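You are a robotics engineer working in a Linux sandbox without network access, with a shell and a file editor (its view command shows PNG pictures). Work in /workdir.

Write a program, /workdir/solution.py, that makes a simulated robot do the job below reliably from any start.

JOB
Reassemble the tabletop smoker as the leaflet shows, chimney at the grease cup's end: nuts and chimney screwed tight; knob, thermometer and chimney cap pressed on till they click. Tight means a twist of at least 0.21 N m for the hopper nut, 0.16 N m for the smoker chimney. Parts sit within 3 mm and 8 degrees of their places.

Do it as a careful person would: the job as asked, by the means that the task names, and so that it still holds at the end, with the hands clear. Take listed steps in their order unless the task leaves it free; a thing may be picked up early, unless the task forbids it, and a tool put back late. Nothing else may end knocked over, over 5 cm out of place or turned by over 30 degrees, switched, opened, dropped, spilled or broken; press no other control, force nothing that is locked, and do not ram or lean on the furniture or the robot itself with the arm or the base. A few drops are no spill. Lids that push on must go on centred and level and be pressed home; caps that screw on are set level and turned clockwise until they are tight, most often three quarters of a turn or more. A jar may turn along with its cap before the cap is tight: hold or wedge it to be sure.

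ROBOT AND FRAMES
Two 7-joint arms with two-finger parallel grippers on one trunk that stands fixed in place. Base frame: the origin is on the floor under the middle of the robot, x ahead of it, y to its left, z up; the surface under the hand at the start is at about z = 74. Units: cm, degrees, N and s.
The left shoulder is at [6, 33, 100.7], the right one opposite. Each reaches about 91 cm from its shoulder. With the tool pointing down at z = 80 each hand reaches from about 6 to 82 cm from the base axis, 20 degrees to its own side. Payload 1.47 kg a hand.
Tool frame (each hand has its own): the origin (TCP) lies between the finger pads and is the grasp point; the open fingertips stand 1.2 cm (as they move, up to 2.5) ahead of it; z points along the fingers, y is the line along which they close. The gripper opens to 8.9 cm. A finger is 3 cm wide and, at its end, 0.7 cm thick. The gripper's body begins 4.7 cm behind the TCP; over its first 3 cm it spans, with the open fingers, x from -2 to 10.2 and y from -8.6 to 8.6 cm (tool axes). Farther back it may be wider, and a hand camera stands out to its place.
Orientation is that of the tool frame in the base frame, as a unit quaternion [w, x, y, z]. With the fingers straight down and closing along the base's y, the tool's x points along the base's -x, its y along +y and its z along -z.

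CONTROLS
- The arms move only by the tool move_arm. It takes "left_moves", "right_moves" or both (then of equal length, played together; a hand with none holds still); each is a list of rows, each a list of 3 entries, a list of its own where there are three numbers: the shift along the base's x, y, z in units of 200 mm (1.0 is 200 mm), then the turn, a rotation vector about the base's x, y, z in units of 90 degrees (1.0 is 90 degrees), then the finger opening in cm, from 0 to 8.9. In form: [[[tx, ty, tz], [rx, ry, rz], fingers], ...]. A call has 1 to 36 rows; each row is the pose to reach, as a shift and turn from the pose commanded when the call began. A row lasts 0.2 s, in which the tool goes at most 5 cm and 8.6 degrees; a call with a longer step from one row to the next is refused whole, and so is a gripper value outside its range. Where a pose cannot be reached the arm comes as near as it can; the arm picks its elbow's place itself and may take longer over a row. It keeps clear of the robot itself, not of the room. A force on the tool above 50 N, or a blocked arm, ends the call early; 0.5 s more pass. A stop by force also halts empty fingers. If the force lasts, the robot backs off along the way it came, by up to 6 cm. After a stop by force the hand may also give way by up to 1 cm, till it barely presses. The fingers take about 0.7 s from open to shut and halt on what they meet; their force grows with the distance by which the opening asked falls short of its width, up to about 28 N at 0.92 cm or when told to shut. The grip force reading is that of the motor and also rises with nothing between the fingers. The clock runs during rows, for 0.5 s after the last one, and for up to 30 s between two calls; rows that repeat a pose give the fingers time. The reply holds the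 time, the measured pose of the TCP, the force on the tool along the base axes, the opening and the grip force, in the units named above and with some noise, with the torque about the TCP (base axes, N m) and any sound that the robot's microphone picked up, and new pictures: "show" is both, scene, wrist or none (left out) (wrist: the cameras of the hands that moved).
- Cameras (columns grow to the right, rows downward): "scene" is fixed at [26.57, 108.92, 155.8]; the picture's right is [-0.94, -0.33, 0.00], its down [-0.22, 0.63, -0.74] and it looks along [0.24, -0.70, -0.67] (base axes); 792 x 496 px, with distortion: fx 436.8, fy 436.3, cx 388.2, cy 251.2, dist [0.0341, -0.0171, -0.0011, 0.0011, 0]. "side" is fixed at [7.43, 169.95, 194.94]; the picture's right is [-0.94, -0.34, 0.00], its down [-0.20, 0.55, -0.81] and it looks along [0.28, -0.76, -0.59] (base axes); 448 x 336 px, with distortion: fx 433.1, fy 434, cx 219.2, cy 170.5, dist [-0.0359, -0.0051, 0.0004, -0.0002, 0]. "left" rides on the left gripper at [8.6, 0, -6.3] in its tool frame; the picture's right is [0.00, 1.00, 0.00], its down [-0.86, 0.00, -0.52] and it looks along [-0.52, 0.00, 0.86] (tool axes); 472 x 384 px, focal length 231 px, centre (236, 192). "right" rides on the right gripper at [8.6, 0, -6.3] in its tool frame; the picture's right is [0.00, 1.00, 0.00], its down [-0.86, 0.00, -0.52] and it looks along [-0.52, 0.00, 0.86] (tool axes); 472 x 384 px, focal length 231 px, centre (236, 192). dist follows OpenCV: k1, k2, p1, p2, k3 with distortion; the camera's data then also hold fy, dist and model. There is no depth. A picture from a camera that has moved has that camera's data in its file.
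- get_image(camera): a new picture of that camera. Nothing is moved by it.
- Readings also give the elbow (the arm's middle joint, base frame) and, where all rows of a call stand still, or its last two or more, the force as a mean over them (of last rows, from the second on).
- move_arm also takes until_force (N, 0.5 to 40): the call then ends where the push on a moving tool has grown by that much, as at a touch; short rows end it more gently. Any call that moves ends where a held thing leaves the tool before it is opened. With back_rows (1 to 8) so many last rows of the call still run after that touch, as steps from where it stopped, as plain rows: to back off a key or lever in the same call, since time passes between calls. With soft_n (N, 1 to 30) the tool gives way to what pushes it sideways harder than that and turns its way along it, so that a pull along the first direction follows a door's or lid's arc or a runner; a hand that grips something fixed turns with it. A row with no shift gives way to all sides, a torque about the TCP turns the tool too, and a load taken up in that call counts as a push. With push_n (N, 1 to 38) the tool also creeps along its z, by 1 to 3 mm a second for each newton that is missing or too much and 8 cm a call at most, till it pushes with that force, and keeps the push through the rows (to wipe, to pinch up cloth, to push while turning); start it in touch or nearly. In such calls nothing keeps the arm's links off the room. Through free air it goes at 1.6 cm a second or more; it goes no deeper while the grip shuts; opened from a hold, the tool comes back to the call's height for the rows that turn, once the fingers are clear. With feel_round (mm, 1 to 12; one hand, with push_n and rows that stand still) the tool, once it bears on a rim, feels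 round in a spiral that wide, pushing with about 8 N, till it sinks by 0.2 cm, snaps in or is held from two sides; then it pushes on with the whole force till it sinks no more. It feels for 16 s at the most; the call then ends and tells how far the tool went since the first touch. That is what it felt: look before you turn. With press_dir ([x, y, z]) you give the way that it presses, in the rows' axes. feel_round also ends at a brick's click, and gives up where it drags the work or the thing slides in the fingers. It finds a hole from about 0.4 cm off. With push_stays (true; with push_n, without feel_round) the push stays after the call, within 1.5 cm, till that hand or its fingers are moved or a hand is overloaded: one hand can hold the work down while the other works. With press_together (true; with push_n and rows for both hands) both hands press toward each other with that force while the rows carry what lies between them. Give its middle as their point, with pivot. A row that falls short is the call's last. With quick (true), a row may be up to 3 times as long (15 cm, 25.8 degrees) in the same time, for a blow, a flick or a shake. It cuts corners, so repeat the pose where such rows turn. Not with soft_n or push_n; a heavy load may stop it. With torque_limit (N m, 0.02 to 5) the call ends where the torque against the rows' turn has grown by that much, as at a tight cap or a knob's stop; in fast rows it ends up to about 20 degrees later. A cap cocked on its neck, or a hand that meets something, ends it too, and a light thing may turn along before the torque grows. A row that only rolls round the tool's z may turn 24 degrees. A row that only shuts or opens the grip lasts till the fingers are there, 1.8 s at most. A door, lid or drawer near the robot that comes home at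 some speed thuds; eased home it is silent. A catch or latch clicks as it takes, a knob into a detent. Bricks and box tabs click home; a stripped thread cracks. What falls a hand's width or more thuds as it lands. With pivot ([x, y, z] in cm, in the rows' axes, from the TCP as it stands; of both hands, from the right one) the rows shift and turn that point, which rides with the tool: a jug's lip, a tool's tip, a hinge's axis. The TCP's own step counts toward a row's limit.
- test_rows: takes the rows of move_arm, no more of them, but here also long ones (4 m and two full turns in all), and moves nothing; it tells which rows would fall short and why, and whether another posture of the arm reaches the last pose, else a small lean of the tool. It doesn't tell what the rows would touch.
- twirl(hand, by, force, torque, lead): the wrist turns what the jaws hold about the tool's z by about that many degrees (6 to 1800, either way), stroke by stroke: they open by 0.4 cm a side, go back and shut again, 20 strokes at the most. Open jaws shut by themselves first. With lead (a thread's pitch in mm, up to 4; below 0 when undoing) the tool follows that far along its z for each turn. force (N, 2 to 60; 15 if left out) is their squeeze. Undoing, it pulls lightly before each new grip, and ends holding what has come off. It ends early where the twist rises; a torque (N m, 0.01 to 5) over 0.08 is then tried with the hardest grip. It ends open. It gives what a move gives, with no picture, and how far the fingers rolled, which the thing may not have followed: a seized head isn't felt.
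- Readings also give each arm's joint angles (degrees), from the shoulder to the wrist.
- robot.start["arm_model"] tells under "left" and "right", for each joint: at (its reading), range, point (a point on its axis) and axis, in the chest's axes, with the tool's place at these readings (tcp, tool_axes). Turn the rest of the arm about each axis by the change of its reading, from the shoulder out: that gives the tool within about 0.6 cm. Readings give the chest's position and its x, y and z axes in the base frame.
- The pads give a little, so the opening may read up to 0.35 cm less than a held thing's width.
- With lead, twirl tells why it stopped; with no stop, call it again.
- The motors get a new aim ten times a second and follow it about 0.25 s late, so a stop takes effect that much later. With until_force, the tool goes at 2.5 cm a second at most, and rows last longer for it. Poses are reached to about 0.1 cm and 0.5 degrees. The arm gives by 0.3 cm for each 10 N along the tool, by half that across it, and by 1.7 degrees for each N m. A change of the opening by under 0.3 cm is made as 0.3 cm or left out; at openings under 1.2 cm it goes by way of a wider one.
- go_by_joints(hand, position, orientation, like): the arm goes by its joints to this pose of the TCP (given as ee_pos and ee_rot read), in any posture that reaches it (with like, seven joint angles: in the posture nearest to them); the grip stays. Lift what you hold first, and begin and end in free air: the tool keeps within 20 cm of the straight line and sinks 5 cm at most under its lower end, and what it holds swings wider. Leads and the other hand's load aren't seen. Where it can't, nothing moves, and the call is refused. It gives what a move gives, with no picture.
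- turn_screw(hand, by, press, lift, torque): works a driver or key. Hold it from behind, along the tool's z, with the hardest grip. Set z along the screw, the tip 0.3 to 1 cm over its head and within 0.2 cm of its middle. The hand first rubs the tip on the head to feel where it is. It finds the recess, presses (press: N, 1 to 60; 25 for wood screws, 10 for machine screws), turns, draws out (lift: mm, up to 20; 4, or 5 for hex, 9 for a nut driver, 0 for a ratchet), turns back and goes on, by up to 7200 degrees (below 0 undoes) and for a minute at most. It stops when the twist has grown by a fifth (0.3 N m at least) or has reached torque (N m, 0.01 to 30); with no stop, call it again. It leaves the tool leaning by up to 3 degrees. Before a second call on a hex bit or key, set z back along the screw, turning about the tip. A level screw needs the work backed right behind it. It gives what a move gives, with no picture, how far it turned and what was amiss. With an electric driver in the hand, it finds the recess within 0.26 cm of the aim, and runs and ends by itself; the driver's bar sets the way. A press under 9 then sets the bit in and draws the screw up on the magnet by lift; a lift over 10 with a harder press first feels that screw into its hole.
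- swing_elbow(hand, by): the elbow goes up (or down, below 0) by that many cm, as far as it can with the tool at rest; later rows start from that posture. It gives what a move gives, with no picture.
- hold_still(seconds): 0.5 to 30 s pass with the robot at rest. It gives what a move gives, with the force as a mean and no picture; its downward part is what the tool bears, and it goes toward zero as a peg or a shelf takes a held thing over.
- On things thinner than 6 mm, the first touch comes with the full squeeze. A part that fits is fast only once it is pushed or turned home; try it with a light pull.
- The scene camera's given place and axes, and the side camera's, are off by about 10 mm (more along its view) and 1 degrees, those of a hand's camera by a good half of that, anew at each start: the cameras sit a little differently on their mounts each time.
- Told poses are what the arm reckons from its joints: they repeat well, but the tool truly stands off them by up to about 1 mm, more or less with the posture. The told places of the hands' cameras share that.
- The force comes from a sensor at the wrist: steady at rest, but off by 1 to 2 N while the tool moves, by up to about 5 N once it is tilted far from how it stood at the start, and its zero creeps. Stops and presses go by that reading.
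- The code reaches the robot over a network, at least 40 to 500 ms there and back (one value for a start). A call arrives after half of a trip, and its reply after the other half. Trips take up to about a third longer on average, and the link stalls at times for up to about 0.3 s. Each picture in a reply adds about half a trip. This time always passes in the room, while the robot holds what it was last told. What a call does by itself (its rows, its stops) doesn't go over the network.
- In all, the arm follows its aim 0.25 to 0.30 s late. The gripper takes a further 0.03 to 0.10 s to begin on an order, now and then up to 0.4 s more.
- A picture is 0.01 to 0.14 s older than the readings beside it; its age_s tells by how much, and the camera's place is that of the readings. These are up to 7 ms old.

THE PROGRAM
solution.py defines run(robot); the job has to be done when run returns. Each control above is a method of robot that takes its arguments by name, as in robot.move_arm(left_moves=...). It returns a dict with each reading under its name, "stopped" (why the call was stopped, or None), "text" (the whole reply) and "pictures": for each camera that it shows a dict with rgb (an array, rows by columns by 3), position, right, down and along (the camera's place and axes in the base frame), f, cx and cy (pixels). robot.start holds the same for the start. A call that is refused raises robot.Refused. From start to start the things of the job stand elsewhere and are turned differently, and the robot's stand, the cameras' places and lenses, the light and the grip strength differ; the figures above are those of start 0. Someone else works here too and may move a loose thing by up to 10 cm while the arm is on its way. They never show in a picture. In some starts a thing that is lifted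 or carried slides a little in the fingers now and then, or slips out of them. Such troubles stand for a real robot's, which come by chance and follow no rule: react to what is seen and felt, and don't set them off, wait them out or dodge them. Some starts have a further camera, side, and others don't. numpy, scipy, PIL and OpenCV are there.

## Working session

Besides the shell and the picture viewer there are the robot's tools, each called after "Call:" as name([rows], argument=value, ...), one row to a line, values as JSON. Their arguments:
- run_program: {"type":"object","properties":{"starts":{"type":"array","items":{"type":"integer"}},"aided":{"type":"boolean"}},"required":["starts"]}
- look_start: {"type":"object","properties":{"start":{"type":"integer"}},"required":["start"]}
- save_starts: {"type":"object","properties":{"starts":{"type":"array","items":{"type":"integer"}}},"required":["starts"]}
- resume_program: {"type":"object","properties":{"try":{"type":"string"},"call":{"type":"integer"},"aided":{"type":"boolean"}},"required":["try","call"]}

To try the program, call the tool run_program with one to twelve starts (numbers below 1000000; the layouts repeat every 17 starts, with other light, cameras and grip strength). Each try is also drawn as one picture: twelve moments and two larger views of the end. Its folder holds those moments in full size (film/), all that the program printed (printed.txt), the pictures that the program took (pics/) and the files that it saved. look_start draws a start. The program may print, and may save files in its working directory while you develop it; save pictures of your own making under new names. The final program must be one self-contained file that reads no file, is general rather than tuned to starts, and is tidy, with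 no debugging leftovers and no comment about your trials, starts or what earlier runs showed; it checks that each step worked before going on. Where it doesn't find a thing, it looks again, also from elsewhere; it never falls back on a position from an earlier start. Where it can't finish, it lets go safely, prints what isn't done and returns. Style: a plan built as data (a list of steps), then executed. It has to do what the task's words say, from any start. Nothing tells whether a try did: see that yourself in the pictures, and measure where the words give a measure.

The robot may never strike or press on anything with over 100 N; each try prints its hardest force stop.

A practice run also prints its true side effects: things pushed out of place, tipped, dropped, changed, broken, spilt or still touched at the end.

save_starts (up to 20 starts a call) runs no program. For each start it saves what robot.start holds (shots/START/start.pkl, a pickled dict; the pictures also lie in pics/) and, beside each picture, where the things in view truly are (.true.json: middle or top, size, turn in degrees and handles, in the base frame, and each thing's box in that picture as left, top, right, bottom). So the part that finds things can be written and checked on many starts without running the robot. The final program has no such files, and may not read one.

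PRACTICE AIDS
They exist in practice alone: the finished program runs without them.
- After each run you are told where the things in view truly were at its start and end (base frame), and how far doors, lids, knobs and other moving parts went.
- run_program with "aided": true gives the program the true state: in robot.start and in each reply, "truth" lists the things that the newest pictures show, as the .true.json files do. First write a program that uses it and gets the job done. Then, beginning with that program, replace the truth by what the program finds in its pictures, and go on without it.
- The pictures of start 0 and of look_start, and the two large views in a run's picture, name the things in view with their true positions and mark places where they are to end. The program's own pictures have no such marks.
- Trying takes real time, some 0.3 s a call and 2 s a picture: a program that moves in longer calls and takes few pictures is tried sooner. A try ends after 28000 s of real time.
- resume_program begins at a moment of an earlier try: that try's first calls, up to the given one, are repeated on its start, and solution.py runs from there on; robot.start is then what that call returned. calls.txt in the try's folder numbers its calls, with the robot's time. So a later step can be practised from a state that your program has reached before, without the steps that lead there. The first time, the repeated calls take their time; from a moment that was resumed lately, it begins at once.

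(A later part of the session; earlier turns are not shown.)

```bash
cd /workdir; ls; wc -l src/*.py dev/log.py; cat src/70_job.py
```

```text
build.sh
dev
old
pics
runs
shots
solution.py
src
src_014
src_017
start0
tools
v
   106 src/00_head.py
   124 src/10_mesh.py
   162 src/20_models.py
   147 src/30_arm.py
   352 src/40_see.py
   333 src/50_scene.py
   341 src/60_plan.py
   505 src/70_job.py
    47 dev/log.py
  2117 total


# ---------------------------------------------------------------- the plan
# Each step seats a part on its host. The part goes straight down from `rise` over its seat and has found its way in
# when it stops less than `slack` above it. `click` marks a press fit.

Thread = namedtuple("Thread", "pitch turns torque")
Step = namedtuple("Step", "kind host seat rise slack click thread", defaults=(0.25, False, None))
PLAN = [
    Step("knob", "smoker", at(28.3, -7.3, 7.0), 2.2, 0.6, click=True),
    Step("fan", "smoker", at(28.3, 8.2, 7.0), 2.3),
    Step("motor", "smoker", at(28.3, 0, 7.0), 2.1),
    Step("auger", "smoker", at(19.5, 0, 5.9), 3.0),
    Step("hopper", "smoker", at(19.5, 0, 7.4), 3.4),
    Step("nut", "smoker", at(19.5, 9.2, 14.45), 2.9, 1.2, thread=Thread(0.125, 6, 0.21)),
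    Step("nut", "smoker", at(19.5, -9.2, 14.45), 2.9, 1.2, thread=Thread(0.125, 6, 0.21)),
    Step("guard", "hopper", at(z=6.1), 4.0),
    Step("cover", "hopper", at(z=8.6), 1.8),
    Step("cup", "smoker", at(-16.8, 0, 2.8), 2.9),
    Step("pot", "smoker", at(z=3.0), 2.0),
    Step("plate", "pot", at(z=0.4), 4.3),
    Step("baffle", "smoker", at(z=3.0), 5.0),
    Step("pan", "smoker", at(z=9.6), 5.0),
    Step("grate", "smoker", at(6.37, 0, 11.6), 3.0),
    Step("grate", "smoker", at(-6.37, 0, 11.6), 3.0),
    Step("hood", "smoker", at(0, 0, 12.8, 180), 4.0),
    Step("thermometer", "hood", at(-8.8, 1.2, 4.2), 4.0, 2.2, click=True),
    Step("chimney", "hood", at(9.2, -1.2, 6.6), 2.5, 0.95, thread=Thread(0.18, 3, 0.16)),
    Step("cap", "chimney", at(z=7.1), 2.5, 0.9, click=True),
]

# Where the left arm's camera looks from: x, y, z, roll and pitch. The right arm's views mirror them.
FIRST_VIEWS = [(38, 62, 107, 130, 5), (40, 38, 107, 160, 20), (42, 12, 107, 90, 5), (60, 2, 109, 145, -8),
               (63, 18, 107, 230, -5), (72, 16, 107, 170, -22), (72, 36, 107, 190, -15), (66, 60, 107, 200, -15)]
TOUCHES = [0.18 * heading(a) for a in range(0, 360, 90)] + [0.35 * heading(a) for a in range(45, 405, 45)]
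SLIDES = np.arange(0, 1.6, 0.3)
ATTEMPTS = 7


class Hands:
    """The two arms at work over the table: moving, looking, taking and putting."""

    def __init__(self, robot):
        self.scene = Scene()
        self.arms = [Arm(robot, side) for side in ("left", "right")]

    # ---- moving and looking

    def fly(self, arm, goal, opening=None):
        """Bring the hand to a pose, or as near above it as there is room, with the other arm out of the way."""
        for other in self.arms:
            if other is not arm and not other.parked:
                self.park(other)
        self.travel(arm, goal, opening)

    def park(self, arm):
        self.travel(arm, frame([32, arm.sign * 58, 104], tool_axes(180 + arm.sign * 20)))
        arm.parked = True

    def travel(self, arm, goal, opening=None):
        step, angle = (2.8, 6.0) if arm.load else (6.0, 14.0)
        relief, opening = Relief(self.scene.blockers()), arm.opening if opening is None or arm.load else opening
        if opening > arm.opening:
            depth = relief.depths(arm.pose[None], hand_points(opening))[Relief.NEAR, 0] + 0.5
            if depth > 0:
                arm.rise(depth)
        for attempt in range(3):
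            path = flight(arm, goal, max(opening, arm.gap) if arm.load else opening, relief, step, angle)
            arrived = arm.move(path, opening, step=1.5 * step, angle=1.2 * angle, quick=not arm.load)
            self.check_load(arm)
            if arm.reply["stopped"]:
                raise Trouble(f"the {arm.side} hand was {arm.reply['stopped']}")
            arm.raise_elbow()
            if arrived:
                return
            LOG.note("SHORTFALL", arm.side, (path[-1][:3, 3] - arm.pose[:3, 3]).round(1), turn_between(arm.pose, path[-1]).round(), arm.joints)
            if attempt == 1 and not arm.load:
                arm.rise(6)
                arm.straighten()
        raise Trouble(f"the {arm.side} arm does not reach that far")

    def check_load(self, arm):
        thing = arm.load
        if thing and arm.gap - arm.opening < min(0.5, thing.pinch.width / 2):
            thing.pose = arm.pose @ thing.hold
            thing.pose[2, 3] = self.scene.level
            thing.holder, thing.lost, arm.load = None, True, None
            raise Trouble(f"the {thing.kind} slipped out of the fingers")

    def look(self, arm):
        arm.stay(2, show="wrist")
        self.check_load(arm)
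        return View(arm)

    def approach(self, arm, hover):
        """Go to a pose by way of one that has the camera above it; gives the pictures from both."""
        aside = unit(hover[:3, 0] * [1, 1, 0])
        self.fly(arm, arm.within_reach(shifted(hover, 3 * UP - 6 * aside)), WIDE)
        first = self.look(arm)
        self.fly(arm, hover)
        if arm.load:
            self.come_down(arm, hover)
        return [first, self.look(arm)]

    def come_down(self, arm, *tools, opening=None):
        """Go straight down to a pose, and on to further ones, through what should be free air; tells whether it was."""
        above = shifted(tools[0], max(arm.pose[2, 3] - tools[0][2, 3], 0) * UP)
        if opening is not None or not close_to(arm.pose, above, 0.3, 2):
            arm.move([above], opening, step=1.0, angle=4, rest=3)
        arm.move(tools, step=0.45, until_force=7)
        self.check_load(arm)
        return close_to(arm.pose, tools[-1], 0.35, 4)

    def look_over(self, views, low, high, count):
        """Add pictures of the places, within the bounds, that the given pictures show worst."""
        tried = []
        for _ in range(count):
            tried.append(self.scene.blind_spot(views, low, high, tried))
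            arm, tool = viewpoint(self.arms, Relief(self.scene.blockers()), tried[-1], views)
            if tool is not None:
                with contextlib.suppress(Trouble):
                    self.fly(arm, tool, WIDE)
                    views.append(self.look(arm))

    def survey(self):
        """Calibrate the cameras and find the smoker and its parts."""
        scene, views = self.scene, []
        for arm in self.arms:
            for x, y, z, roll, pitch in FIRST_VIEWS:
                with contextlib.suppress(Trouble):
                    self.fly(arm, arm.within_reach(camera_at(x, arm.sign * y, z, arm.sign * roll, pitch)))
                    views.append(self.look(arm))
            own = [view for view in views if view.arm is arm]
            arm.mount = mount_from_features(own)
            for view in own:
                view.update()
            arm.wood = wood_tone(own)
        for looks in (5, 5, 0):
            if scene.survey(views) or not looks:
                break
            self.look_over(views, scene.table.min(0), scene.table.max(0), looks)
        scene.adjust(views, self.arms)
        LOG.keep("survey", self, None, views)

    def relocate(self, thing):
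        """Find a lost thing: round about its last place, then all over the table."""
        views, table, last = [], self.scene.table, thing.middle
        close, near = ((last[:2] - reach, last[:2] + reach) for reach in thing.solid.radius + np.array([9, 20]))
        whole = table.min(0) - 4, table.max(0) + 4
        for bounds, looks, least in ((close, 3, 0.46), (near, 4, 0.37), (whole, 10, 0.37), (near, 3, 0.26)):
            self.look_over(views, *bounds, looks)
            LOG.keep("relocate", self, thing, views)
            if bounds is close:
                self.scene.review(views, last, 6 + thing.solid.radius)
            if self.scene.find_again(thing, views, *bounds, least):
                return
        raise Trouble(f"the {thing.kind} is not to be found")

    # ---- taking and putting

    def take(self, thing, move):
        """Grip a thing and lift it, unless it lies so far from where it was that the move has to be planned anew."""
        arm, width, planned = move.arm, move.pinch.width, thing.plain_pose @ move.grip
        LOG.note("take", thing.kind, arm.side, "tilt %.0f cost %.1f" % (length(lean_of(planned)), move.cost))
        views = self.approach(arm, shifted(planned, HOVER * UP))
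        LOG.keep("take", self, thing, views)
        thing.lost = True
        if not self.scene.refine(thing, views):
            raise Trouble(f"the {thing.kind} is not where it was")
        tool = thing.plain_pose @ move.grip
        if not close_to(tool, planned, 1.0, 8):
            thing.lost = False
            return
        thing.shunned.append(move.grip)
        if not self.come_down(arm, withdrawn(tool), tool, opening=move.opening):
            raise Trouble(f"the fingers met something on their way down to the {thing.kind}")
        arm.stay(1, width - SQUEEZE)
        view = self.look(arm)
        LOG.note("gap %.2f of %.2f" % (arm.gap, width), "force", arm.force)
        if not max(width - 0.3, width / 2) < arm.gap < width + 0.3:
            arm.stay(2, move.opening)
            raise Trouble(f"the fingers did not close on the {thing.kind}")
        thing.lost, thing.askew, thing.holder, arm.load = False, False, arm, thing
        thing.pinch, thing.spin, thing.grip = move.pinch, inverse(thing.plain_pose) @ thing.pose, move.grip
        thing.seen, thing.slid = self.in_hand(view, thing.hold)[0], False
        LOG.keep("grip", self, thing, [view])
        lifted = arm.rise(2.0, step=0.4, until_force=15)
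        self.check_load(arm)
        if not lifted:
            self.let_go(arm)
            thing.askew = True
            raise Trouble(f"the {thing.kind} is caught on something")
        thing.shunned.pop()

    def in_hand(self, view, hold, slide=0.0):
        """The held thing's pose in the tool's frame, fitted from that much lower, and how well the picture shows it.
        A large thing may also swing in the fingers."""
        thing, pose, closing = view.arm.load, shifted(view.tool @ hold, -slide * UP), view.tool[:3, 1]
        level = unit(np.cross(closing, UP))
        swing = (5, 6, 0.3) if thing.kind == "hood" else (0, 3 * (thing.solid.radius > 4.5), 0)
        lever = pose[:3, 3] - carry(pose @ inverse(thing.spin), thing.pinch.centre)
        freedom = spread((0.06, 0.03, 0.1), swing, np.array([level, closing, np.cross(level, closing)]).T, lever)
        for _ in range(2):
            pose, edges = fit(thing.solid, pose, [view], freedom, self.scene.blockers())
        return inverse(view.tool) @ pose, edges

    def follow_slide(self, thing, views):
        """Allow for a slide or a swing in the fingers, where the pictures clearly show one."""
        fits = [[self.in_hand(view, thing.seen, slide) for slide in SLIDES] for view in views]
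        gains = np.array([[edges - row[0][1] for _, edges in row] for row in fits])
        best = (np.maximum(gains[-1], gains.sum(0)) - 0.1 * (SLIDES > 0) - 0.03 * SLIDES).argmax()
        changes = [row[best][0] @ inverse(thing.seen) for row in fits]
        centre = carry(inverse(thing.grip), thing.pinch.centre)
        shift, swing = carry(changes[-1], centre) - centre, min((turn_vector(change[:3, :3]) for change in changes), key=length)
        LOG.note("SLIDE", thing.kind, best, shift.round(2), swing.round(1), "%.2f" % fits[-1][0][1], gains.round(2).tolist() if gains.max() > 0.05 else "")
        slid = length(shift) > 0.25
        change = frame(centre + shift * slid, turn(swing * (length(swing) > 2))) @ frame(-centre)
        thing.grip, thing.seen, thing.slid = thing.grip @ inverse(change), change @ thing.seen, thing.slid or slid

    def lower(self, arm, tool):
        """Go down to a pose until the load bears on something; gives how far above the pose that is."""
        heights = np.arange(arm.pose[2, 3] - tool[2, 3], -0.7, -0.14)
        arm.move([shifted(tool, height * UP) for height in [*heights, -0.7]], until_force=4)
        self.check_load(arm)
        return arm.pose[2, 3] - tool[2, 3]

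    def let_go(self, arm):
        thing = arm.load
        thing.pose, thing.holder, arm.load = arm.pose @ thing.hold, None, None
        arm.stay(2, arm.gap + LET_GO_BY)
        arm.move([withdrawn(arm.aim)], step=0.8)

    def set_down(self, thing, spot):
        """Put the held thing on the table."""
        arm = thing.holder
        self.follow_slide(thing, self.approach(arm, shifted(spot @ thing.grip, 3 * UP)))
        self.come_down(arm, shifted(spot @ thing.grip, 2 * UP))
        short = self.lower(arm, spot @ thing.grip)
        LOG.note("DOWN", thing.kind, "short %.2f" % short, "tilt %.0f" % length(lean_of(arm.pose)), spot[:2, 3])
        self.let_go(arm)
        thing.pose = spot @ thing.spin if not 3 < tilt_of(spot) < 70 else at(*spot[:2, 3], self.scene.level, yaw_of(spot))
        thing.fallen |= tilt_of(spot) > 3

    def free_hands(self):
        """Put down whatever is held, on a free spot if one can be reached, and lift the hands clear."""
        for arm in self.arms:
            move = arm.load and Router(self.scene, self.arms, arm.load).aside()
            if move and np.isfinite(move.cost):
                with contextlib.suppress(Trouble):
                    self.set_down(arm.load, move.goal)
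            if arm.load:
                arm.load.lost = True
                arm.rise(-25, step=0.3, until_force=4)
                self.let_go(arm)
            if arm.gap > arm.opening + 0.3:
                arm.stay(2, arm.gap + LET_GO_BY)
            if not arm.parked and arm.pose[2, 3] < TABLE + 32:
                arm.rise(HOVER, step=1.0)


class Job(Hands):
    """The steps of the assembly."""

    def assign(self):
        """The smoker, and a part for each step of the plan; a part that was not seen starts out as lost."""
        spare, parts = list(self.scene.things), []
        for kind in ["smoker"] + [step.kind for step in PLAN]:
            found = [thing for thing in spare if thing.kind == kind]
            if found:
                spare.remove(found[0])
            elif kind == "smoker":
                raise Trouble("the smoker is not to be found")
            else:
                found = [Thing(kind, at(*self.scene.table.mean(0), TABLE))]
                found[0].lost = True
                self.scene.things += found
            parts.append(found[0])
        return parts[1:]

    def persist(self, action):
        """Try an action until it works."""
        for attempts_left in range(ATTEMPTS)[::-1]:
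            try:
                return action()
            except Trouble as trouble:
                LOG.note("TROUBLE", trouble)
                if not attempts_left:
                    raise
                print(f"Trying again: {trouble}.")
                self.free_hands()

    def deliver(self, thing, choose):
        """Move a part as `choose` picks it from a router, until it is in the hand with a move that can be made."""
        for _ in range(5):
            if thing.lost:
                self.relocate(thing)
            if thing.seated:
                return None
            move = choose(Router(self.scene, self.arms, thing))
            if np.isinf(move.cost):
                self.make_room(thing)
            elif thing.holder:
                return move
            else:
                self.take(thing, move)
        raise Trouble(f"no arm gets a hold of the {thing.kind}")

    def make_room(self, thing):
        """Move a loose part that keeps the fingers from this one; if there is none, have another look at it."""
        if thing.holder:
            raise Trouble(f"the {thing.kind} cannot be taken on with this grip")
        loose = [other for other in self.scene.standing(thing) if other.kind in GRIPS and not other.seated]
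        for other in sorted(loose, key=lambda other: length(other.middle - thing.middle) - other.solid.radius)[:3]:
            without = Scene()
            without.things = self.scene.standing(other)
            if np.isfinite(Router(without, self.arms, thing).taking.min()) and np.isfinite(Router(self.scene, self.arms, other).aside().cost):
                if np.isinf(Router(self.scene, self.arms, thing).taking.min()):
                    return self.bring_forward(other)
        thing.lost = True

    def clear_way(self, parts):
        """Bring forward the parts that the growing smoker would put out of reach."""
        future, poses = Scene(), {"smoker": self.scene.all("smoker")[0].pose}
        future.things, hemmed_in = list(self.scene.things), []
        for step, thing in zip(PLAN, parts):
            later = 0 if thing.lost else Router(future, self.arms, thing).taking.min()
            if later > 7 and Router(self.scene, self.arms, thing).taking.min() + 2 < later:
                hemmed_in.append(thing)
            poses[step.kind] = poses[step.host] @ step.seat
            future.things[future.things.index(thing)] = Thing(step.kind, poses[step.kind])
        LOG.note("HEMMED", [t.kind for t in hemmed_in])
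        return hemmed_in

    def bring_forward(self, thing):
        self.set_down(thing, self.deliver(thing, Router.aside).goal)

    def install(self, step, thing):
        host = self.scene.all(step.host)[0]
        period = 20 if step.kind in ROUND else RESTS[step.kind][0][1]
        for _ in range(6):
            goals = [host.pose @ step.seat @ at(yaw=angle) for angle in range(0, 360, period)]
            move = self.deliver(thing, lambda router: router.route(goals, step.rise))
            if move is None:
                break
            if any(move.goal is goal for goal in goals):
                self.seat(thing, step, host, inverse(host.pose) @ move.goal)
            else:
                self.set_down(thing, move.goal)
        else:
            raise Trouble(f"the {step.kind} does not get to its place")
        seat = host.pose @ step.seat
        if step.click:
            self.press(thing, seat)
        if step.thread:
            self.screw(thing, seat, step.thread)
        thing.pose[2, 3] = seat[2, 3]

    def seat(self, thing, step, host, place):
        """Put the held part in its place on the host, and see that it lies there."""
        arm, fastened = thing.holder, step.click or step.thread
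        thing.bound_for = None if fastened else host.pose @ place @ thing.spin
        for other in self.arms:
            other.clicked = False
        for _ in range(2):
            views = self.approach(arm, shifted(host.pose @ place @ thing.grip, step.rise * UP))
            LOG.keep("seat", self, thing, views, host)
            self.follow_slide(thing, views)
            blockers = self.scene.blockers(host) + [(thing.solid, view.tool @ thing.hold) for view in views]
            before = host.pose @ place
            host.pose, edges = fit(host.solid, host.pose, views, spread((0.12, 0.12, 0.02), (0, 0, 0.3)), blockers, 6)
            LOG.note("HOST", host.kind, "edges %.2f" % edges, ((host.pose @ place)[:3, 3] - before[:3, 3]).round(2), "tilt %.0f" % length(lean_of(arm.pose)))
            self.come_down(arm, shifted(host.pose @ place @ thing.grip, step.rise * UP), opening=arm.opening)
            if self.settle(thing, host.pose @ place, step.slack):
                break
            arm.rise(step.rise, step=0.6)
        else:
            thing.shunned.append(thing.grip)
            raise Trouble(f"the {thing.kind} does not go into its place")
        self.let_go(arm)
        if fastened:
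            thing.seated = True
        else:
            thing.pose = thing.bound_for = host.pose @ place @ thing.spin
            self.inspect(thing, arm)

    def settle(self, thing, seat, slack):
        """Lower the load to its seat and feel for the way in where it bears on a rim; tells whether it went in."""
        arm = thing.holder

        def short():
            return (arm.pose @ inverse(thing.grip))[2, 3] - seat[2, 3]

        def is_in():
            return short() < slack + 0.25 * thing.slid

        def touch(offset):
            tool = shifted(seat @ thing.grip, offset)
            arm.move([shifted(arm.aim, 0.3 * UP), shifted(tool, (short() + 0.3) * UP)], rest=1)
            self.lower(arm, tool)
            LOG.note("TOUCH", offset[:2].round(2), "%.2f" % short())
            return is_in()

        def look_again():
            view = self.look(arm)
            LOG.keep("touch", self, thing, [view])
            self.follow_slide(thing, [view])

        def touch_about():
            any(map(touch, TOUCHES))

        def feel_round():
            if not touch(0 * UP):
                arm.stay(2, push_n=8, feel_round=3.5, press_dir=[0, 0, -1])
                self.check_load(arm)

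        self.lower(arm, seat @ thing.grip)
        LOG.note("SEAT", thing.kind, "short %.2f" % short(), arm.force)
        for search in (look_again, *((feel_round, touch_about) if thing.kind in ROUND else (touch_about, feel_round))):
            if not is_in():
                search()
                LOG.note("SEARCH", thing.kind, search.__name__, "short %.2f" % short(), ((arm.pose @ inverse(thing.grip))[:2, 3] - seat[:2, 3]).round(2))
        return is_in()

    def inspect(self, thing, arm):
        """Look whether a part that has been let go lies in its seat; if that is not plain, it counts as lost."""
        views = self.approach(arm, shifted(arm.pose, (HOVER - 2.5) * UP))
        LOG.keep("check", self, thing, views)
        guess = self.scene.in_seat(thing, views)
        thing.seated, thing.lost = guess.score > 0.38, guess.score <= 0.38
        if thing.seated:
            thing.pose = guess.pose

    def press(self, thing, seat):
        """Press a part home with the shut fingertips until it clicks."""
        arm, tool = Router(self.scene, self.arms, thing).poke()
        for force in (30, 36, 40):
            if any(other.clicked for other in self.arms):
                return
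            self.fly(arm, shifted(tool, 2 * UP), 0)
            self.come_down(arm, shifted(tool, 0.6 * UP))
            arm.move([shifted(tool, (seat[2, 3] - thing.pose[2, 3] - 1.7) * UP)], step=0.12, until_force=force)
            LOG.note("PRESS", thing.kind, force, arm.clicked, "%.2f" % (arm.pose[2, 3] - tool[2, 3] + thing.pose[2, 3] - seat[2, 3]))
            arm.move([shifted(tool, 2 * UP)], step=1.0)
        if not arm.clicked:
            thing.seated, thing.askew = False, True
            raise Trouble(f"the {thing.kind} does not click")

    def screw(self, thing, seat, thread):
        """Turn a part clockwise, stroke by stroke, until it is tight."""
        arm, start, span = Router(self.scene, self.arms, thing).stroke()
        width, axis, margins = GRIPS[thing.kind][0].width, thing.pose[:3, 3].copy(), [0.02, 0.04, 0.06]
        LOG.note("SCREW", thing.kind, arm.side, "span", span, "tilt %.0f" % length(lean_of(start)), "high %.2f" % (axis[2] - seat[2, 3]))

        def grip(angle, sink=0.0):
            return shifted(turned_about(start, axis, -angle), thing.pose[:3, 3] - axis - sink * UP)

        self.fly(arm, shifted(start, 3 * UP), width + OPEN_BY)
        if not self.come_down(arm, start, opening=width + LET_GO_BY):
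            raise Trouble(f"the fingers met something on their way down to the {thing.kind}")
        arm.stay(3)
        idle_force, idle_torque, angle = arm.force, arm.torque, 0.0
        for count in range(int(600 * thread.turns / span) + 4):
            back = [grip(a) for a in np.linspace(angle, 0, 2 + int(angle / 22))]
            arm.move(back, width + LET_GO_BY, width - SQUEEZE, angle=24, rest=2, quick=True)
            if abs(arm.gap - width) > 0.3:
                arm.stay(2, width + LET_GO_BY)
                thing.seated, thing.lost = False, True
                raise Trouble(f"the fingers did not close on the {thing.kind}")
            first_roll, angles = arm.roll, np.linspace(0, span, 1 + int(np.ceil(span / 12)))[1:]
            free = arm.move([grip(a, 0.03 + thread.pitch * a / 360) for a in angles], angle=24, quick=True, torque_limit=0.14)
            LOG.note("STROKE", count, free, "%.0f" % (first_roll - arm.roll), (arm.force - idle_force).round(1), "%.2f" % (arm.torque - idle_torque)[2], "z %.2f" % (thing.pose[2, 3] - seat[2, 3]), (thing.pose[:2, 3] - axis[:2]).round(2))
            thing.pose[:2, 3] += np.clip(0.007 * (arm.force - idle_force)[:2], -0.04, 0.04)
            for _ in range(0 if free else 5):
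                arm.move([turned_about(arm.aim, thing.pose[:3, 3], -2.5)], rest=2)
                lever = (arm.pose[:3, 3] - thing.pose[:3, 3]) / 100
                twist = (arm.torque - idle_torque + np.cross(lever, arm.force - idle_force))[2]
                LOG.note("CREEP", "%.2f" % twist)
                if twist > thread.torque + margins[-1]:
                    arm.stay(2, width + LET_GO_BY)
                    arm.rise(2.5, step=0.8)
                    return
            if not free and twist > thread.torque / 2 and len(margins) > 1:
                margins.pop()
            angle = first_roll - arm.roll
            thing.pose[2, 3] = max(thing.pose[2, 3] - thread.pitch * angle / 360, seat[2, 3])
        arm.stay(2, width + LET_GO_BY)
        raise Trouble(f"the {thing.kind} does not get tight")


def run(robot):
    job, done = Job(robot), 0
    try:
        job.survey()
        parts = job.assign()
        for thing in job.clear_way(parts):
            job.persist(lambda: job.bring_forward(thing))
        for step, thing in zip(PLAN, parts):
            job.persist(lambda: job.install(step, thing))
            done += 1
        print("The smoker is assembled.")
    except (Trouble, robot.Refused) as trouble:
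        print(f"Stopped: {trouble}. Not fitted: {', '.join(step.kind for step in PLAN[done:])}.")
    for action in (job.free_hands, *[lambda arm=arm: job.park(arm) for arm in job.arms]):
        with contextlib.suppress(Trouble, robot.Refused):
            action()
```

```bash
cd /workdir; cat src/00_head.py src/30_arm.py src/20_models.py
```

```text
"""Reassemble the tabletop smoker with two arms and their wrist cameras.

Lengths are in cm, angles in degrees, poses are 4 x 4 matrices in the base frame.
"""
import contextlib
import itertools
from collections import namedtuple

import cv2
import numpy as np
from scipy.optimize import least_squares
from scipy.spatial.transform import Rotation

UP = np.array([0.0, 0.0, 1.0])
TABLE = 74.0


class Trouble(Exception):
    """A step did not come out as it should."""


# ---------------------------------------------------------------- poses

def turn(vector):
    """Rotation matrix of a rotation vector."""
    return cv2.Rodrigues(np.radians(np.asarray(vector, float)))[0]


def turn_vector(matrix):
    return Rotation.from_matrix(matrix).as_rotvec(degrees=True)


def frame(position, axes=None):
    matrix = np.eye(4)
    matrix[:3, 3] = position
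    if axes is not None:
        matrix[:3, :3] = axes
    return matrix


def at(x=0.0, y=0.0, z=0.0, yaw=0.0):
    return frame([x, y, z], turn([0, 0, yaw]))


def inverse(pose):
    return frame(-pose[:3, :3].T @ pose[:3, 3], pose[:3, :3].T)


def carry(pose, points):
    return np.asarray(points, float) @ pose[:3, :3].T + pose[:3, 3]


def shifted(pose, shift):
    return frame(pose[:3, 3] + shift, pose[:3, :3])


def nudged(pose, change):
    """The pose shifted by change[:3] and turned about its origin by change[3:]."""
    return frame(pose[:3, 3] + change[:3], turn(change[3:]) @ pose[:3, :3])


def turned_about(pose, point, angle):
    """The pose turned about the upright line through a point."""
    return at(*point, yaw=angle) @ at(*-point) @ pose


def turn_between(first, second):
    return turn_vector(second[:3, :3] @ first[:3, :3].T)


def close_to(first, second, distance, angle):
    return length(first[:3, 3] - second[:3, 3]) < distance and length(turn_between(first, second)) < angle


def bearing(vectors):
    return np.degrees(np.arctan2(vectors[..., 1], vectors[..., 0]))


def yaw_of(pose):
    return bearing(pose[:3, 0])


def tilt_of(pose):
    return float(np.degrees(np.arccos(np.clip(pose[2, 2], -1, 1))))


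def heading(angle):
    return np.array([np.cos(np.radians(angle)), np.sin(np.radians(angle)), 0.0])


def wrap(angle, period=360.0):
    return (angle + period / 2) % period - period / 2


def length(vector):
    return float(np.linalg.norm(vector))


def ramp(values, low, high):
    return np.clip((values - low) / (high - low), 0, 1)


def unit(vectors):
    return vectors / (np.linalg.norm(vectors, axis=-1, keepdims=True) + 1e-12)




# ---------------------------------------------------------------- arms

FINGERS_DOWN = np.diag([-1.0, 1.0, -1.0])
CAMERA = frame([8.6, 0, -6.3], np.array([[0, 1, 0], [-0.855, 0, -0.5185], [-0.5185, 0, 0.855]]).T)
CAMERA_PITCH = 31.2
WIDE = 8.9
WRIST_BACK, WRIST_ASIDE = 24.7, 7.6
NEAREST, FARTHEST = 19.0, 64.3


def tool_axes(roll, tilt=0.0):
    """The camera side faces away from the bearing `roll`; with a tilt the fingers point toward that bearing."""
    return turn([0, 0, roll]) @ turn([0, -tilt, 0]) @ FINGERS_DOWN


def roll_of(tools):
    """A tool's orientation is this roll about the vertical, followed by a lean."""
    across, along = tools[..., :3, 0], tools[..., :3, 2]
    return bearing(-across - along * across[..., 2:] / (1.000001 - along[..., 2:]))


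def lean_of(tool):
    axis = np.cross(-UP, tool[:3, 2])
    return unit(axis) * np.degrees(np.arctan2(length(axis), -tool[2, 2]))


class Arm:
    """One arm: knows what it reaches and turns lists of poses into rows."""

    def __init__(self, robot, side):
        self.robot, self.side = robot, side
        self.sign = 1 if side == "left" else -1
        self.shoulder = np.array(robot.start["chest position"]) + robot.start["arm_model"][side]["point"][0]
        self.opening, self.load, self.parked, self.clicked = WIDE, None, False, False
        self.mount, self.wood = np.eye(4), None
        self.read(robot.start)

    def read(self, reply):
        def reading(name):
            return np.array(reply[f"{self.side}_{name}"], float)

        self.reply = reply
        self.pose = frame(reading("ee_pos"), Rotation.from_quat(np.roll(reading("ee_rot"), -1)).as_matrix())
        self.aim = self.pose
        self.gap, self.joints, self.elbow = float(reading("opening")), reading("joint angles"), reading("elbow")
        self.force = reading("mean force" if f"{self.side}_mean force" in reply else "wrist_force")
        self.torque = reading("wrist_torque")
        self.clicked |= "snap" in reply["text"] or "click" in reply["text"]
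        near = self.middle_roll(self.pose) + self.sign * self.joints[6]
        self.roll = near + wrap(roll_of(self.pose) - near)

    def middle_roll(self, tools):
        """The roll at which the last joint is in the middle of its range; the elbow swings out across the chest."""
        azimuth = bearing(tools[..., :3, 3] - self.shoulder)
        return azimuth + 180 + self.sign * 45 * ramp(-self.sign * azimuth, 35, 65)

    def roll_for(self, tool):
        middle = self.middle_roll(tool)
        return middle + wrap(roll_of(tool) - middle)

    def wrist(self, tools):
        return tools[..., :3, 3] - WRIST_BACK * tools[..., :3, 2]

    def spans(self, tools):
        """How far the arm is stretched at these poses, and the level distance of the wrist from the shoulder."""
        along, wrist = tools[..., :3, 2], self.wrist(tools) - self.shoulder
        inward = unit(along * (wrist * along).sum(-1, keepdims=True) - wrist)
        return np.linalg.norm(wrist + WRIST_ASIDE * inward, axis=-1), np.linalg.norm(wrist[..., :2], axis=-1)

    def strain(self, tools):
        """How awkward these poses are for the arm; infinite where they are out of its reach."""
        stretch, near = self.spans(tools)
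        twist = np.abs(wrap(roll_of(tools) - self.middle_roll(tools)))
        across = ramp(-self.sign * bearing(tools[..., :3, 3] - self.shoulder), 45, 70)
        cost = 2 * ramp(stretch, 58, FARTHEST) + 2 * ramp(near, 25, NEAREST) + 4 * across
        cost += (twist / 120) ** 4 + twist / 400 + 3 * ramp(twist, 148, 158)
        return np.where((stretch < FARTHEST) & (near > NEAREST) & (twist < 168) & (tools[..., 2, 2] < -0.4), cost, np.inf)

    def within_reach(self, tool):
        """The pose, moved toward or away from the shoulder as far as the arm needs it."""
        outward = heading(bearing(self.wrist(tool) - self.shoulder))
        for _ in range(4):
            stretch, near = self.spans(tool)
            tool = shifted(tool, outward * (max(NEAREST - near, 0) - max(stretch - FARTHEST, 0)))
        return tool

    def between(self, poses, step, angle):
        """Closely spaced (pose, unwrapped roll) pairs from the commanded pose through the given ones."""
        last, last_roll, path = self.aim, self.roll + wrap(roll_of(self.aim) - self.roll), []
        for pose in poses:
            lean0, lean1, change = lean_of(last), lean_of(pose), wrap(roll_of(pose) - last_roll)
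            roll = last_roll + change if abs(change) < 25 else self.roll_for(pose)
            swing = np.hypot(length(lean1 - lean0), roll - last_roll)
            count = int(max(1, np.ceil(length(pose[:3, 3] - last[:3, 3]) / step), np.ceil(swing / angle)))
            for t in np.arange(1, count + 1) / count:
                now = last_roll + t * (roll - last_roll)
                axes = turn(lean0 + t * (lean1 - lean0)) @ tool_axes(now)
                path.append((frame(last[:3, 3] + t * (pose[:3, 3] - last[:3, 3]), axes), now))
            last, last_roll = pose, roll
        return path

    def play(self, rows, **options):
        """One call with a row for each (pose, opening); tells whether the hand got to the last one."""
        moves = [[((pose[:3, 3] - self.aim[:3, 3]) / 20).tolist(), (turn_between(self.aim, pose) / 90).tolist(),
                  float(np.clip(opening, 0, WIDE))] for pose, opening in rows]
        self.parked, self.opening, last = False, moves[-1][2], rows[-1][0]
        self.read(self.robot.move_arm(**{self.side + "_moves": moves}, **options))
        arrived = not self.reply["stopped"] and close_to(self.pose, last, 1.2, 6)
        if arrived and not options.keys() & {"push_n", "show"}:
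            self.aim = last
        elif "row's line" in self.reply["text"]:
            self.aim = shifted(last, (self.pose[2, 3] - last[2, 3]) * UP)
        return arrived

    def move(self, poses, opening=None, closing=None, step=4.5, angle=7.5, rest=0, **options):
        """Go through the poses; tells whether the hand got to the last one. `closing` sets the fingers there."""
        path = self.between(poses, step, angle)
        rows = [(*place, self.opening if opening is None else opening) for place in path + path[-1:] * rest]
        if closing is not None:
            rows.append((*path[-1], closing))
        while rows:
            count = max(1, sum(np.cumprod([abs(roll - self.roll) < 175 for _, roll, _ in rows[:36]])))
            now, rows = rows[:count], rows[count:]
            if not self.play([(pose, fingers) for pose, _, fingers in now], **options):
                return False
        return True

    def stay(self, rows, opening=None, **options):
        return self.move([self.aim], opening, rest=rows - 1, **options)

    def rise(self, height, **options):
        return self.move([shifted(self.aim, height * UP)], **options)

    def raise_elbow(self):
        """Bring an elbow that has swung aside back over the line from the shoulder to the wrist."""
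        if abs((self.elbow - self.shoulder) @ heading(bearing(self.wrist(self.pose) - self.shoulder) + 90)) > 9:
            self.read(self.robot.swing_elbow(hand=self.side, by=25))

    def straighten(self):
        """Take the plainest posture for the present pose."""
        like = self.joints * [0, 1, 0, 1, 0, 1, 1]
        like[0] = -self.sign * bearing(self.wrist(self.pose) - self.shoulder)
        with contextlib.suppress(self.robot.Refused):
            self.read(self.robot.go_by_joints(hand=self.side, position=self.reply[self.side + "_ee_pos"],
                                              orientation=self.reply[self.side + "_ee_rot"], like=like.tolist()))


# ---------------------------------------------------------------- the smoker and its parts
# The smoker's frame lies on the table under the middle of the firebox, x toward the deck.
# A part's frame lies under the middle of its foot.

WOOD, STEEL, DARK, RED, YELLOW, BLUE, WHITE = range(7)
SIGNS = (1, -1)
ON_SIDE = frame([0, 0, 0], turn([0, 90, 0]))


def smoker_base():
    skins = fence(DARK, 26.62, 18.62, 0.36, 2.28, 13.44, 1.17) + block(DARK, 26.5, 18.5, 2.3, 2.9, radius=1.17)
    for k in SIGNS:
        skins += block(STEEL, 24.7, 0.75, 11.3, 11.6, at(0, k * 8.575))
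        skins += block(STEEL, 1.1, 12, 9.2, 9.5, at(k * 12.4))
        skins += block(STEEL, 13.14, 0.34, 2.9, 3.6, at(0, k * 5.4))
        skins += block(DARK, 18.4, 7.67, 2.3, 6.85, at(22.55, k * 6.89))
        skins += lathe(STEEL, [(0.68, 6.85), (0.68, 13.9), (0.4, 13.9), (0.4, 16), (0.25, 16.2), (0, 16.2)],
                       at(19.5, k * 9.2), 16)
        skins += block(STEEL, 0.6, 1.55, 4, 5.4, at(19.5 + k * 4.5))
        for j in SIGNS:
            skins += block(STEEL, 0.34, 1.4, 2.9, 3.6, at(j * 6.4, k * 4.54))
            skins += block(STEEL, 0.6, 0.45, 4, 6.65, at(19.5 + k * 4.5, j))
    skins += block(DARK, 1.09, 6.1, 2.3, 6.85, at(13.9)) + block(DARK, 7.19, 6.1, 2.3, 6.85, at(28.15))
    skins += block(DARK, 10.1, 6.1, 2.3, 4, at(19.5))
    skins += lathe(DARK, [(3.15, 2.9), (3.15, 3.5), (2.9, 3.5), (2.9, 2.9)])
    skins += fence(STEEL, 5.45, 5.85, 0.25, 6.85, 7.95, 0.5, at(28.3))
    skins += fence(STEEL, 6.42, 2.8, 0.25, 6.85, 8.17, 0.5, at(28.3, 8.2))
    skins += rod(STEEL, 0.27, 6.85, 8.05, at(28.3, -7.3))
    return skins + lathe(DARK, [(0, 2.37), (2.7, 2.37), (2.7, 4.55), (2.4, 4.55), (2.4, 2.7), (0, 2.7)], at(-16.8))


def beaker(radius, height, wall):
    inner = radius - wall
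    return lathe(STEEL, [(0, 0), (radius, 0), (radius, height), (inner, height), (inner, wall), (0, wall)])


def grille(colour, width, depth, high, rim, bar, pitch, fin):
    skins = fence(colour, width, depth, rim, 0, high, 0.68) + block(colour, bar, fin, high, 2.4)
    return skins + sum((block(colour, bar, depth - 2 * rim, 0, high, at(k * pitch)) for k in range(-3, 4)), [])


def auger():
    section = [(0.28, 0.11), (1.24, 0.11), (1.24, -0.11), (0.28, -0.11)]
    flight = [[r * heading(z * 200) + (z + dz) * UP for r, dz in section] for z in np.linspace(-3.65, 3.65, 57)]
    return rod(STEEL, 0.32, -4.93, 4.93, ON_SIDE) + loft(STEEL, flight, ON_SIDE)


def hopper():
    skins = loft(RED, [outline(0, 7.7, 6.0, 0.7), outline(0, 8.3, 6.6, 1), outline(4.05, 11.02, 9, 1.9),
                       outline(9, 11.02, 9, 1.9), outline(9, 10.38, 8.4, 1.6), outline(6.07, 10.38, 8.4, 1.6),
                       outline(6.07, 9.14, 7.25, 0.96), outline(4.05, 9.14, 7.25, 0.96)])
    for k in SIGNS:
        skins += block(RED, 3.18, 6.3, 6.57, 7.04, at(0, k * 7.65))
        skins += lathe(RED, [(0.5, 7.04), (0.49, 7.06), (0.48, 7.04)], at(0, k * 9.2), 16)
    return skins


def hood():
    skins = loft(RED, capped([outline(0.5, 26.56, 18.56), outline(3.48, 26.56, 18.56), outline(6.68, 26.56, 11.63)]))
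    skins += lathe(STEEL, [(2.28, 6.68), (2.28, 7.95), (1.85, 7.95), (1.85, 6.68)], at(9.2, -1.2))
    skins += lathe(STEEL, [(0.92, 6.68), (0.92, 7.08), (0.28, 7.08), (0.28, 6.68)], at(-8.8, 1.2))
    arch = [(3.5, 6.68), (3.5, 9), (3.2, 9.7), (2.5, 10)]
    return skins + pipe(DARK, 0.66, [(-x, z) for x, z in arch] + arch[::-1])


def hand(gap, margin=0.0):
    """The fingers and the front of the gripper's body, in the tool's frame."""
    tip = fingertip(gap) + margin
    skins = block(DARK, 7, 15, -8, -5.4 + margin, at(-0.7))
    for k in SIGNS:
        def section(z, width, inner, outer):
            return outline(z, width + 2 * margin, outer - inner + 2 * margin) + [0, k * (gap + inner + outer) / 2, 0]
        skins += loft(DARK, capped([section(tip - 3.9 - margin, 3.2, 0, 1.1), section(tip, 3.1, 0, 0.7)]))
        skins += loft(DARK, capped([section(tip - 7.5, 3, 0.5, 4.1), section(tip - 4.9, 3, 0.4, 3.6),
                                    section(tip - 3.9 - margin, 3, 0.3, 2.2)]))
    return skins


def fingertip(gap):
    """How far the fingertips stand ahead of the TCP."""
    return np.sqrt(5.5 ** 2 - (gap / 2 - 0.894) ** 2) - 3.004


SHAPES = {
    "smoker": smoker_base(),
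    "cradle": block(BLUE, 10.4, 3.2, 0, 0.4) + block(BLUE, 14.8, 2.2, 0, 0.25)
    + sum((block(BLUE, 0.5, 1.8, 0.4, 1.6, at(k * 4.4)) for k in SIGNS), [])
    + sum((block(BLUE, 0.5, 0.4, 1.6, 2.4, at(k * 4.4, j * 0.7)) for k in SIGNS for j in SIGNS), []),
    "leaflet": block(STEEL, 18.5, 42, 0, 0.3, at(9.25))
    + block(STEEL, 35, 42, -0.2, 0, frame(0.3 * UP, turn([0, -60, 0])) @ at(17.5)),
    "stand": block(BLUE, 6, 4.4, 0, 2.6) + block(BLUE, 10.4, 2.2, 0, 0.25),
    "knob": lathe(STEEL, [(0, 1.1), (0.33, 1.1), (0.33, 0), (1.48, 0), (1.48, 1.5), (1.29, 1.75), (0, 1.75)]),
    "fan": cushion(DARK, 5.55, 1.96, 0, 5.55, 0.15) + rod(STEEL, 0.95, -1, 1, at(z=2.78, yaw=90) @ ON_SIDE),
    "motor": block(STEEL, 4.62, 5.02, 0, 1.76) + block(DARK, 3.95, 2.32, 1.76, 4.35)
    + cushion(YELLOW, 2.18, 3.75, 2.2, 4.52, 0.3),
    "auger": auger(),
    "hopper": hopper(),
    "nut": lathe(YELLOW, [(0.43, 0), (1, 0), (1, 0.36), (1.46, 0.36), (1.46, 1.41), (0.43, 1.41), (0.43, 0)]),
    "guard": grille(STEEL, 9.46, 7.45, 0.3, 0.52, 0.35, 1.18, 3.2),
    "cover": block(RED, 11.2, 9.2, 0.5, 0.75, radius=2)
    + lathe(DARK, [(0.9, 0.75), (0.9, 1.85), (1.19, 1.85), (1.19, 2.88), (0, 2.88)]),
    "cup": beaker(2.2, 4.76, 0.2),
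    "pot": beaker(2.8, 3.6, 0.2),
    "plate": lathe(DARK, [(0, 0), (2.43, 0), (2.43, 0.32), (0.5, 0.32), (0.5, 3.9), (0, 3.9)]),
    "baffle": block(STEEL, 11.94, 9.92, 4.68, 4.88) + block(STEEL, 4, 0.26, 4.88, 6.25)
    + sum((block(STEEL, 11.94, 0.2, 0, 4.68, at(0, k * 4.86)) for k in SIGNS), []),
    "pan": fence(STEEL, 25.25, 15.55, 0.2, 0, 0.88, 0.82) + block(STEEL, 25.15, 15.45, 0, 0.26, radius=0.82)
    + block(STEEL, 6, 0.28, 0.26, 1.85),
    "grate": grille(DARK, 12.6, 17.5, 0.45, 0.55, 0.4, 1.57, 3.4),
    "hood": hood(),
    "thermometer": lathe(WHITE, [(0, 0), (0.25, 0), (0.25, 2.8), (2.1, 2.8), (2.1, 3.6), (1.92, 3.88), (0, 3.88)]),
    "chimney": lathe(STEEL, [(1.5, 0), (1.8, 0), (1.8, 6.55), (1.5, 6.55), (1.5, 0)])
    + lathe(STEEL, [(0, 6.5), (0.6, 6.5), (0.6, 7.2), (0.29, 7.2), (0.29, 8.46), (0, 8.46)], sides=16),
    "cap": lathe(DARK, [(0, 0), (2.61, 0), (2.61, 0.12), (1, 1.2), (1, 2.36), (0, 2.36)]),
}
SOLIDS = {kind: Solid(skins) for kind, skins in SHAPES.items()}
# What to look for in a plan of the table. Of the auger often just the shaft stands out.
PATTERNS = {kind: [solid] for kind, solid in SOLIDS.items()}
PATTERNS["auger"].append(Solid(SHAPES["auger"][:1]))


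def resting(solid, pose):
    """The pose, shifted so that the solid's middle is over the origin and its lowest point at height 0."""
    return shifted(pose, -np.r_[carry(pose, solid.middle)[:2], carry(pose, solid.vertices)[:, 2].min()])


def toppled(kind, angle, yaw=0):
    """A part tipped over by this angle, and the 360 degrees after which it looks the same."""
    return resting(SOLIDS[kind], frame([0, 0, 0], turn([0, angle, 0])) @ at(yaw=yaw)), 360


def tipping_angle(solid):
    """Let go at a smaller tilt than this, a solid falls back on its foot."""
    heights = solid.vertices[:, 2] - solid.vertices[:, 2].min()
    return np.degrees(np.arctan2(np.abs(solid.vertices[heights < 0.05, :2]).max(0).min(), solid.probes[:, 2].mean()))


# How each thing may rest on the table, and after how many degrees of yaw it looks the same (0: always).
UPRIGHT = np.eye(4)
ROUND = ("knob", "nut", "cup", "pot", "plate", "thermometer", "chimney", "cap")
RESTS = {kind: [(UPRIGHT, 0 if kind in ROUND else 180)] for kind in SHAPES}
RESTS.update({kind: [(UPRIGHT, 360)] for kind in ("smoker", "hood")})
RESTS["leaflet"] = [(at(yaw=-40), 80)]
RESTS["chimney"].append(toppled("chimney", 90))
RESTS["auger"] = [(at(z=height), 180) for height in (1.3, 1.65, 2.0)]
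# Further ways in which a part may lie after a fall.
FALLEN = {kind: [toppled(kind, 90)] for kind in ("cup", "pot", "knob", "nut")}
FALLEN.update({
    "thermometer": [toppled("thermometer", 57), (toppled("thermometer", 180)[0], 0)],
    "cap": [toppled("cap", 126), (toppled("cap", 180)[0], 0)],
    "plate": [toppled("plate", 118)],
    "fan": [toppled("fan", 90, 90)],
    "motor": [toppled("motor", 97), toppled("motor", 104, 90), toppled("motor", 180)],
    "guard": [toppled("guard", 155)],
    "baffle": [toppled("baffle", 90), toppled("baffle", 90, 90)],
    "hopper": [toppled("hopper", 41, 90), toppled("hopper", 90)]})
# Turns after which a part looks much the same.
ALIKE = {kind: frame(height * UP, turn([0, 180, 0]))
         for kind, height in (("chimney", 6.55), ("cup", 4.76), ("pot", 3.6), ("knob", 1.75), ("nut", 1.41))}
ALIKE.update(hood=at(yaw=180), auger=frame([0, 0, 0], turn([180, 0, 0])))
```

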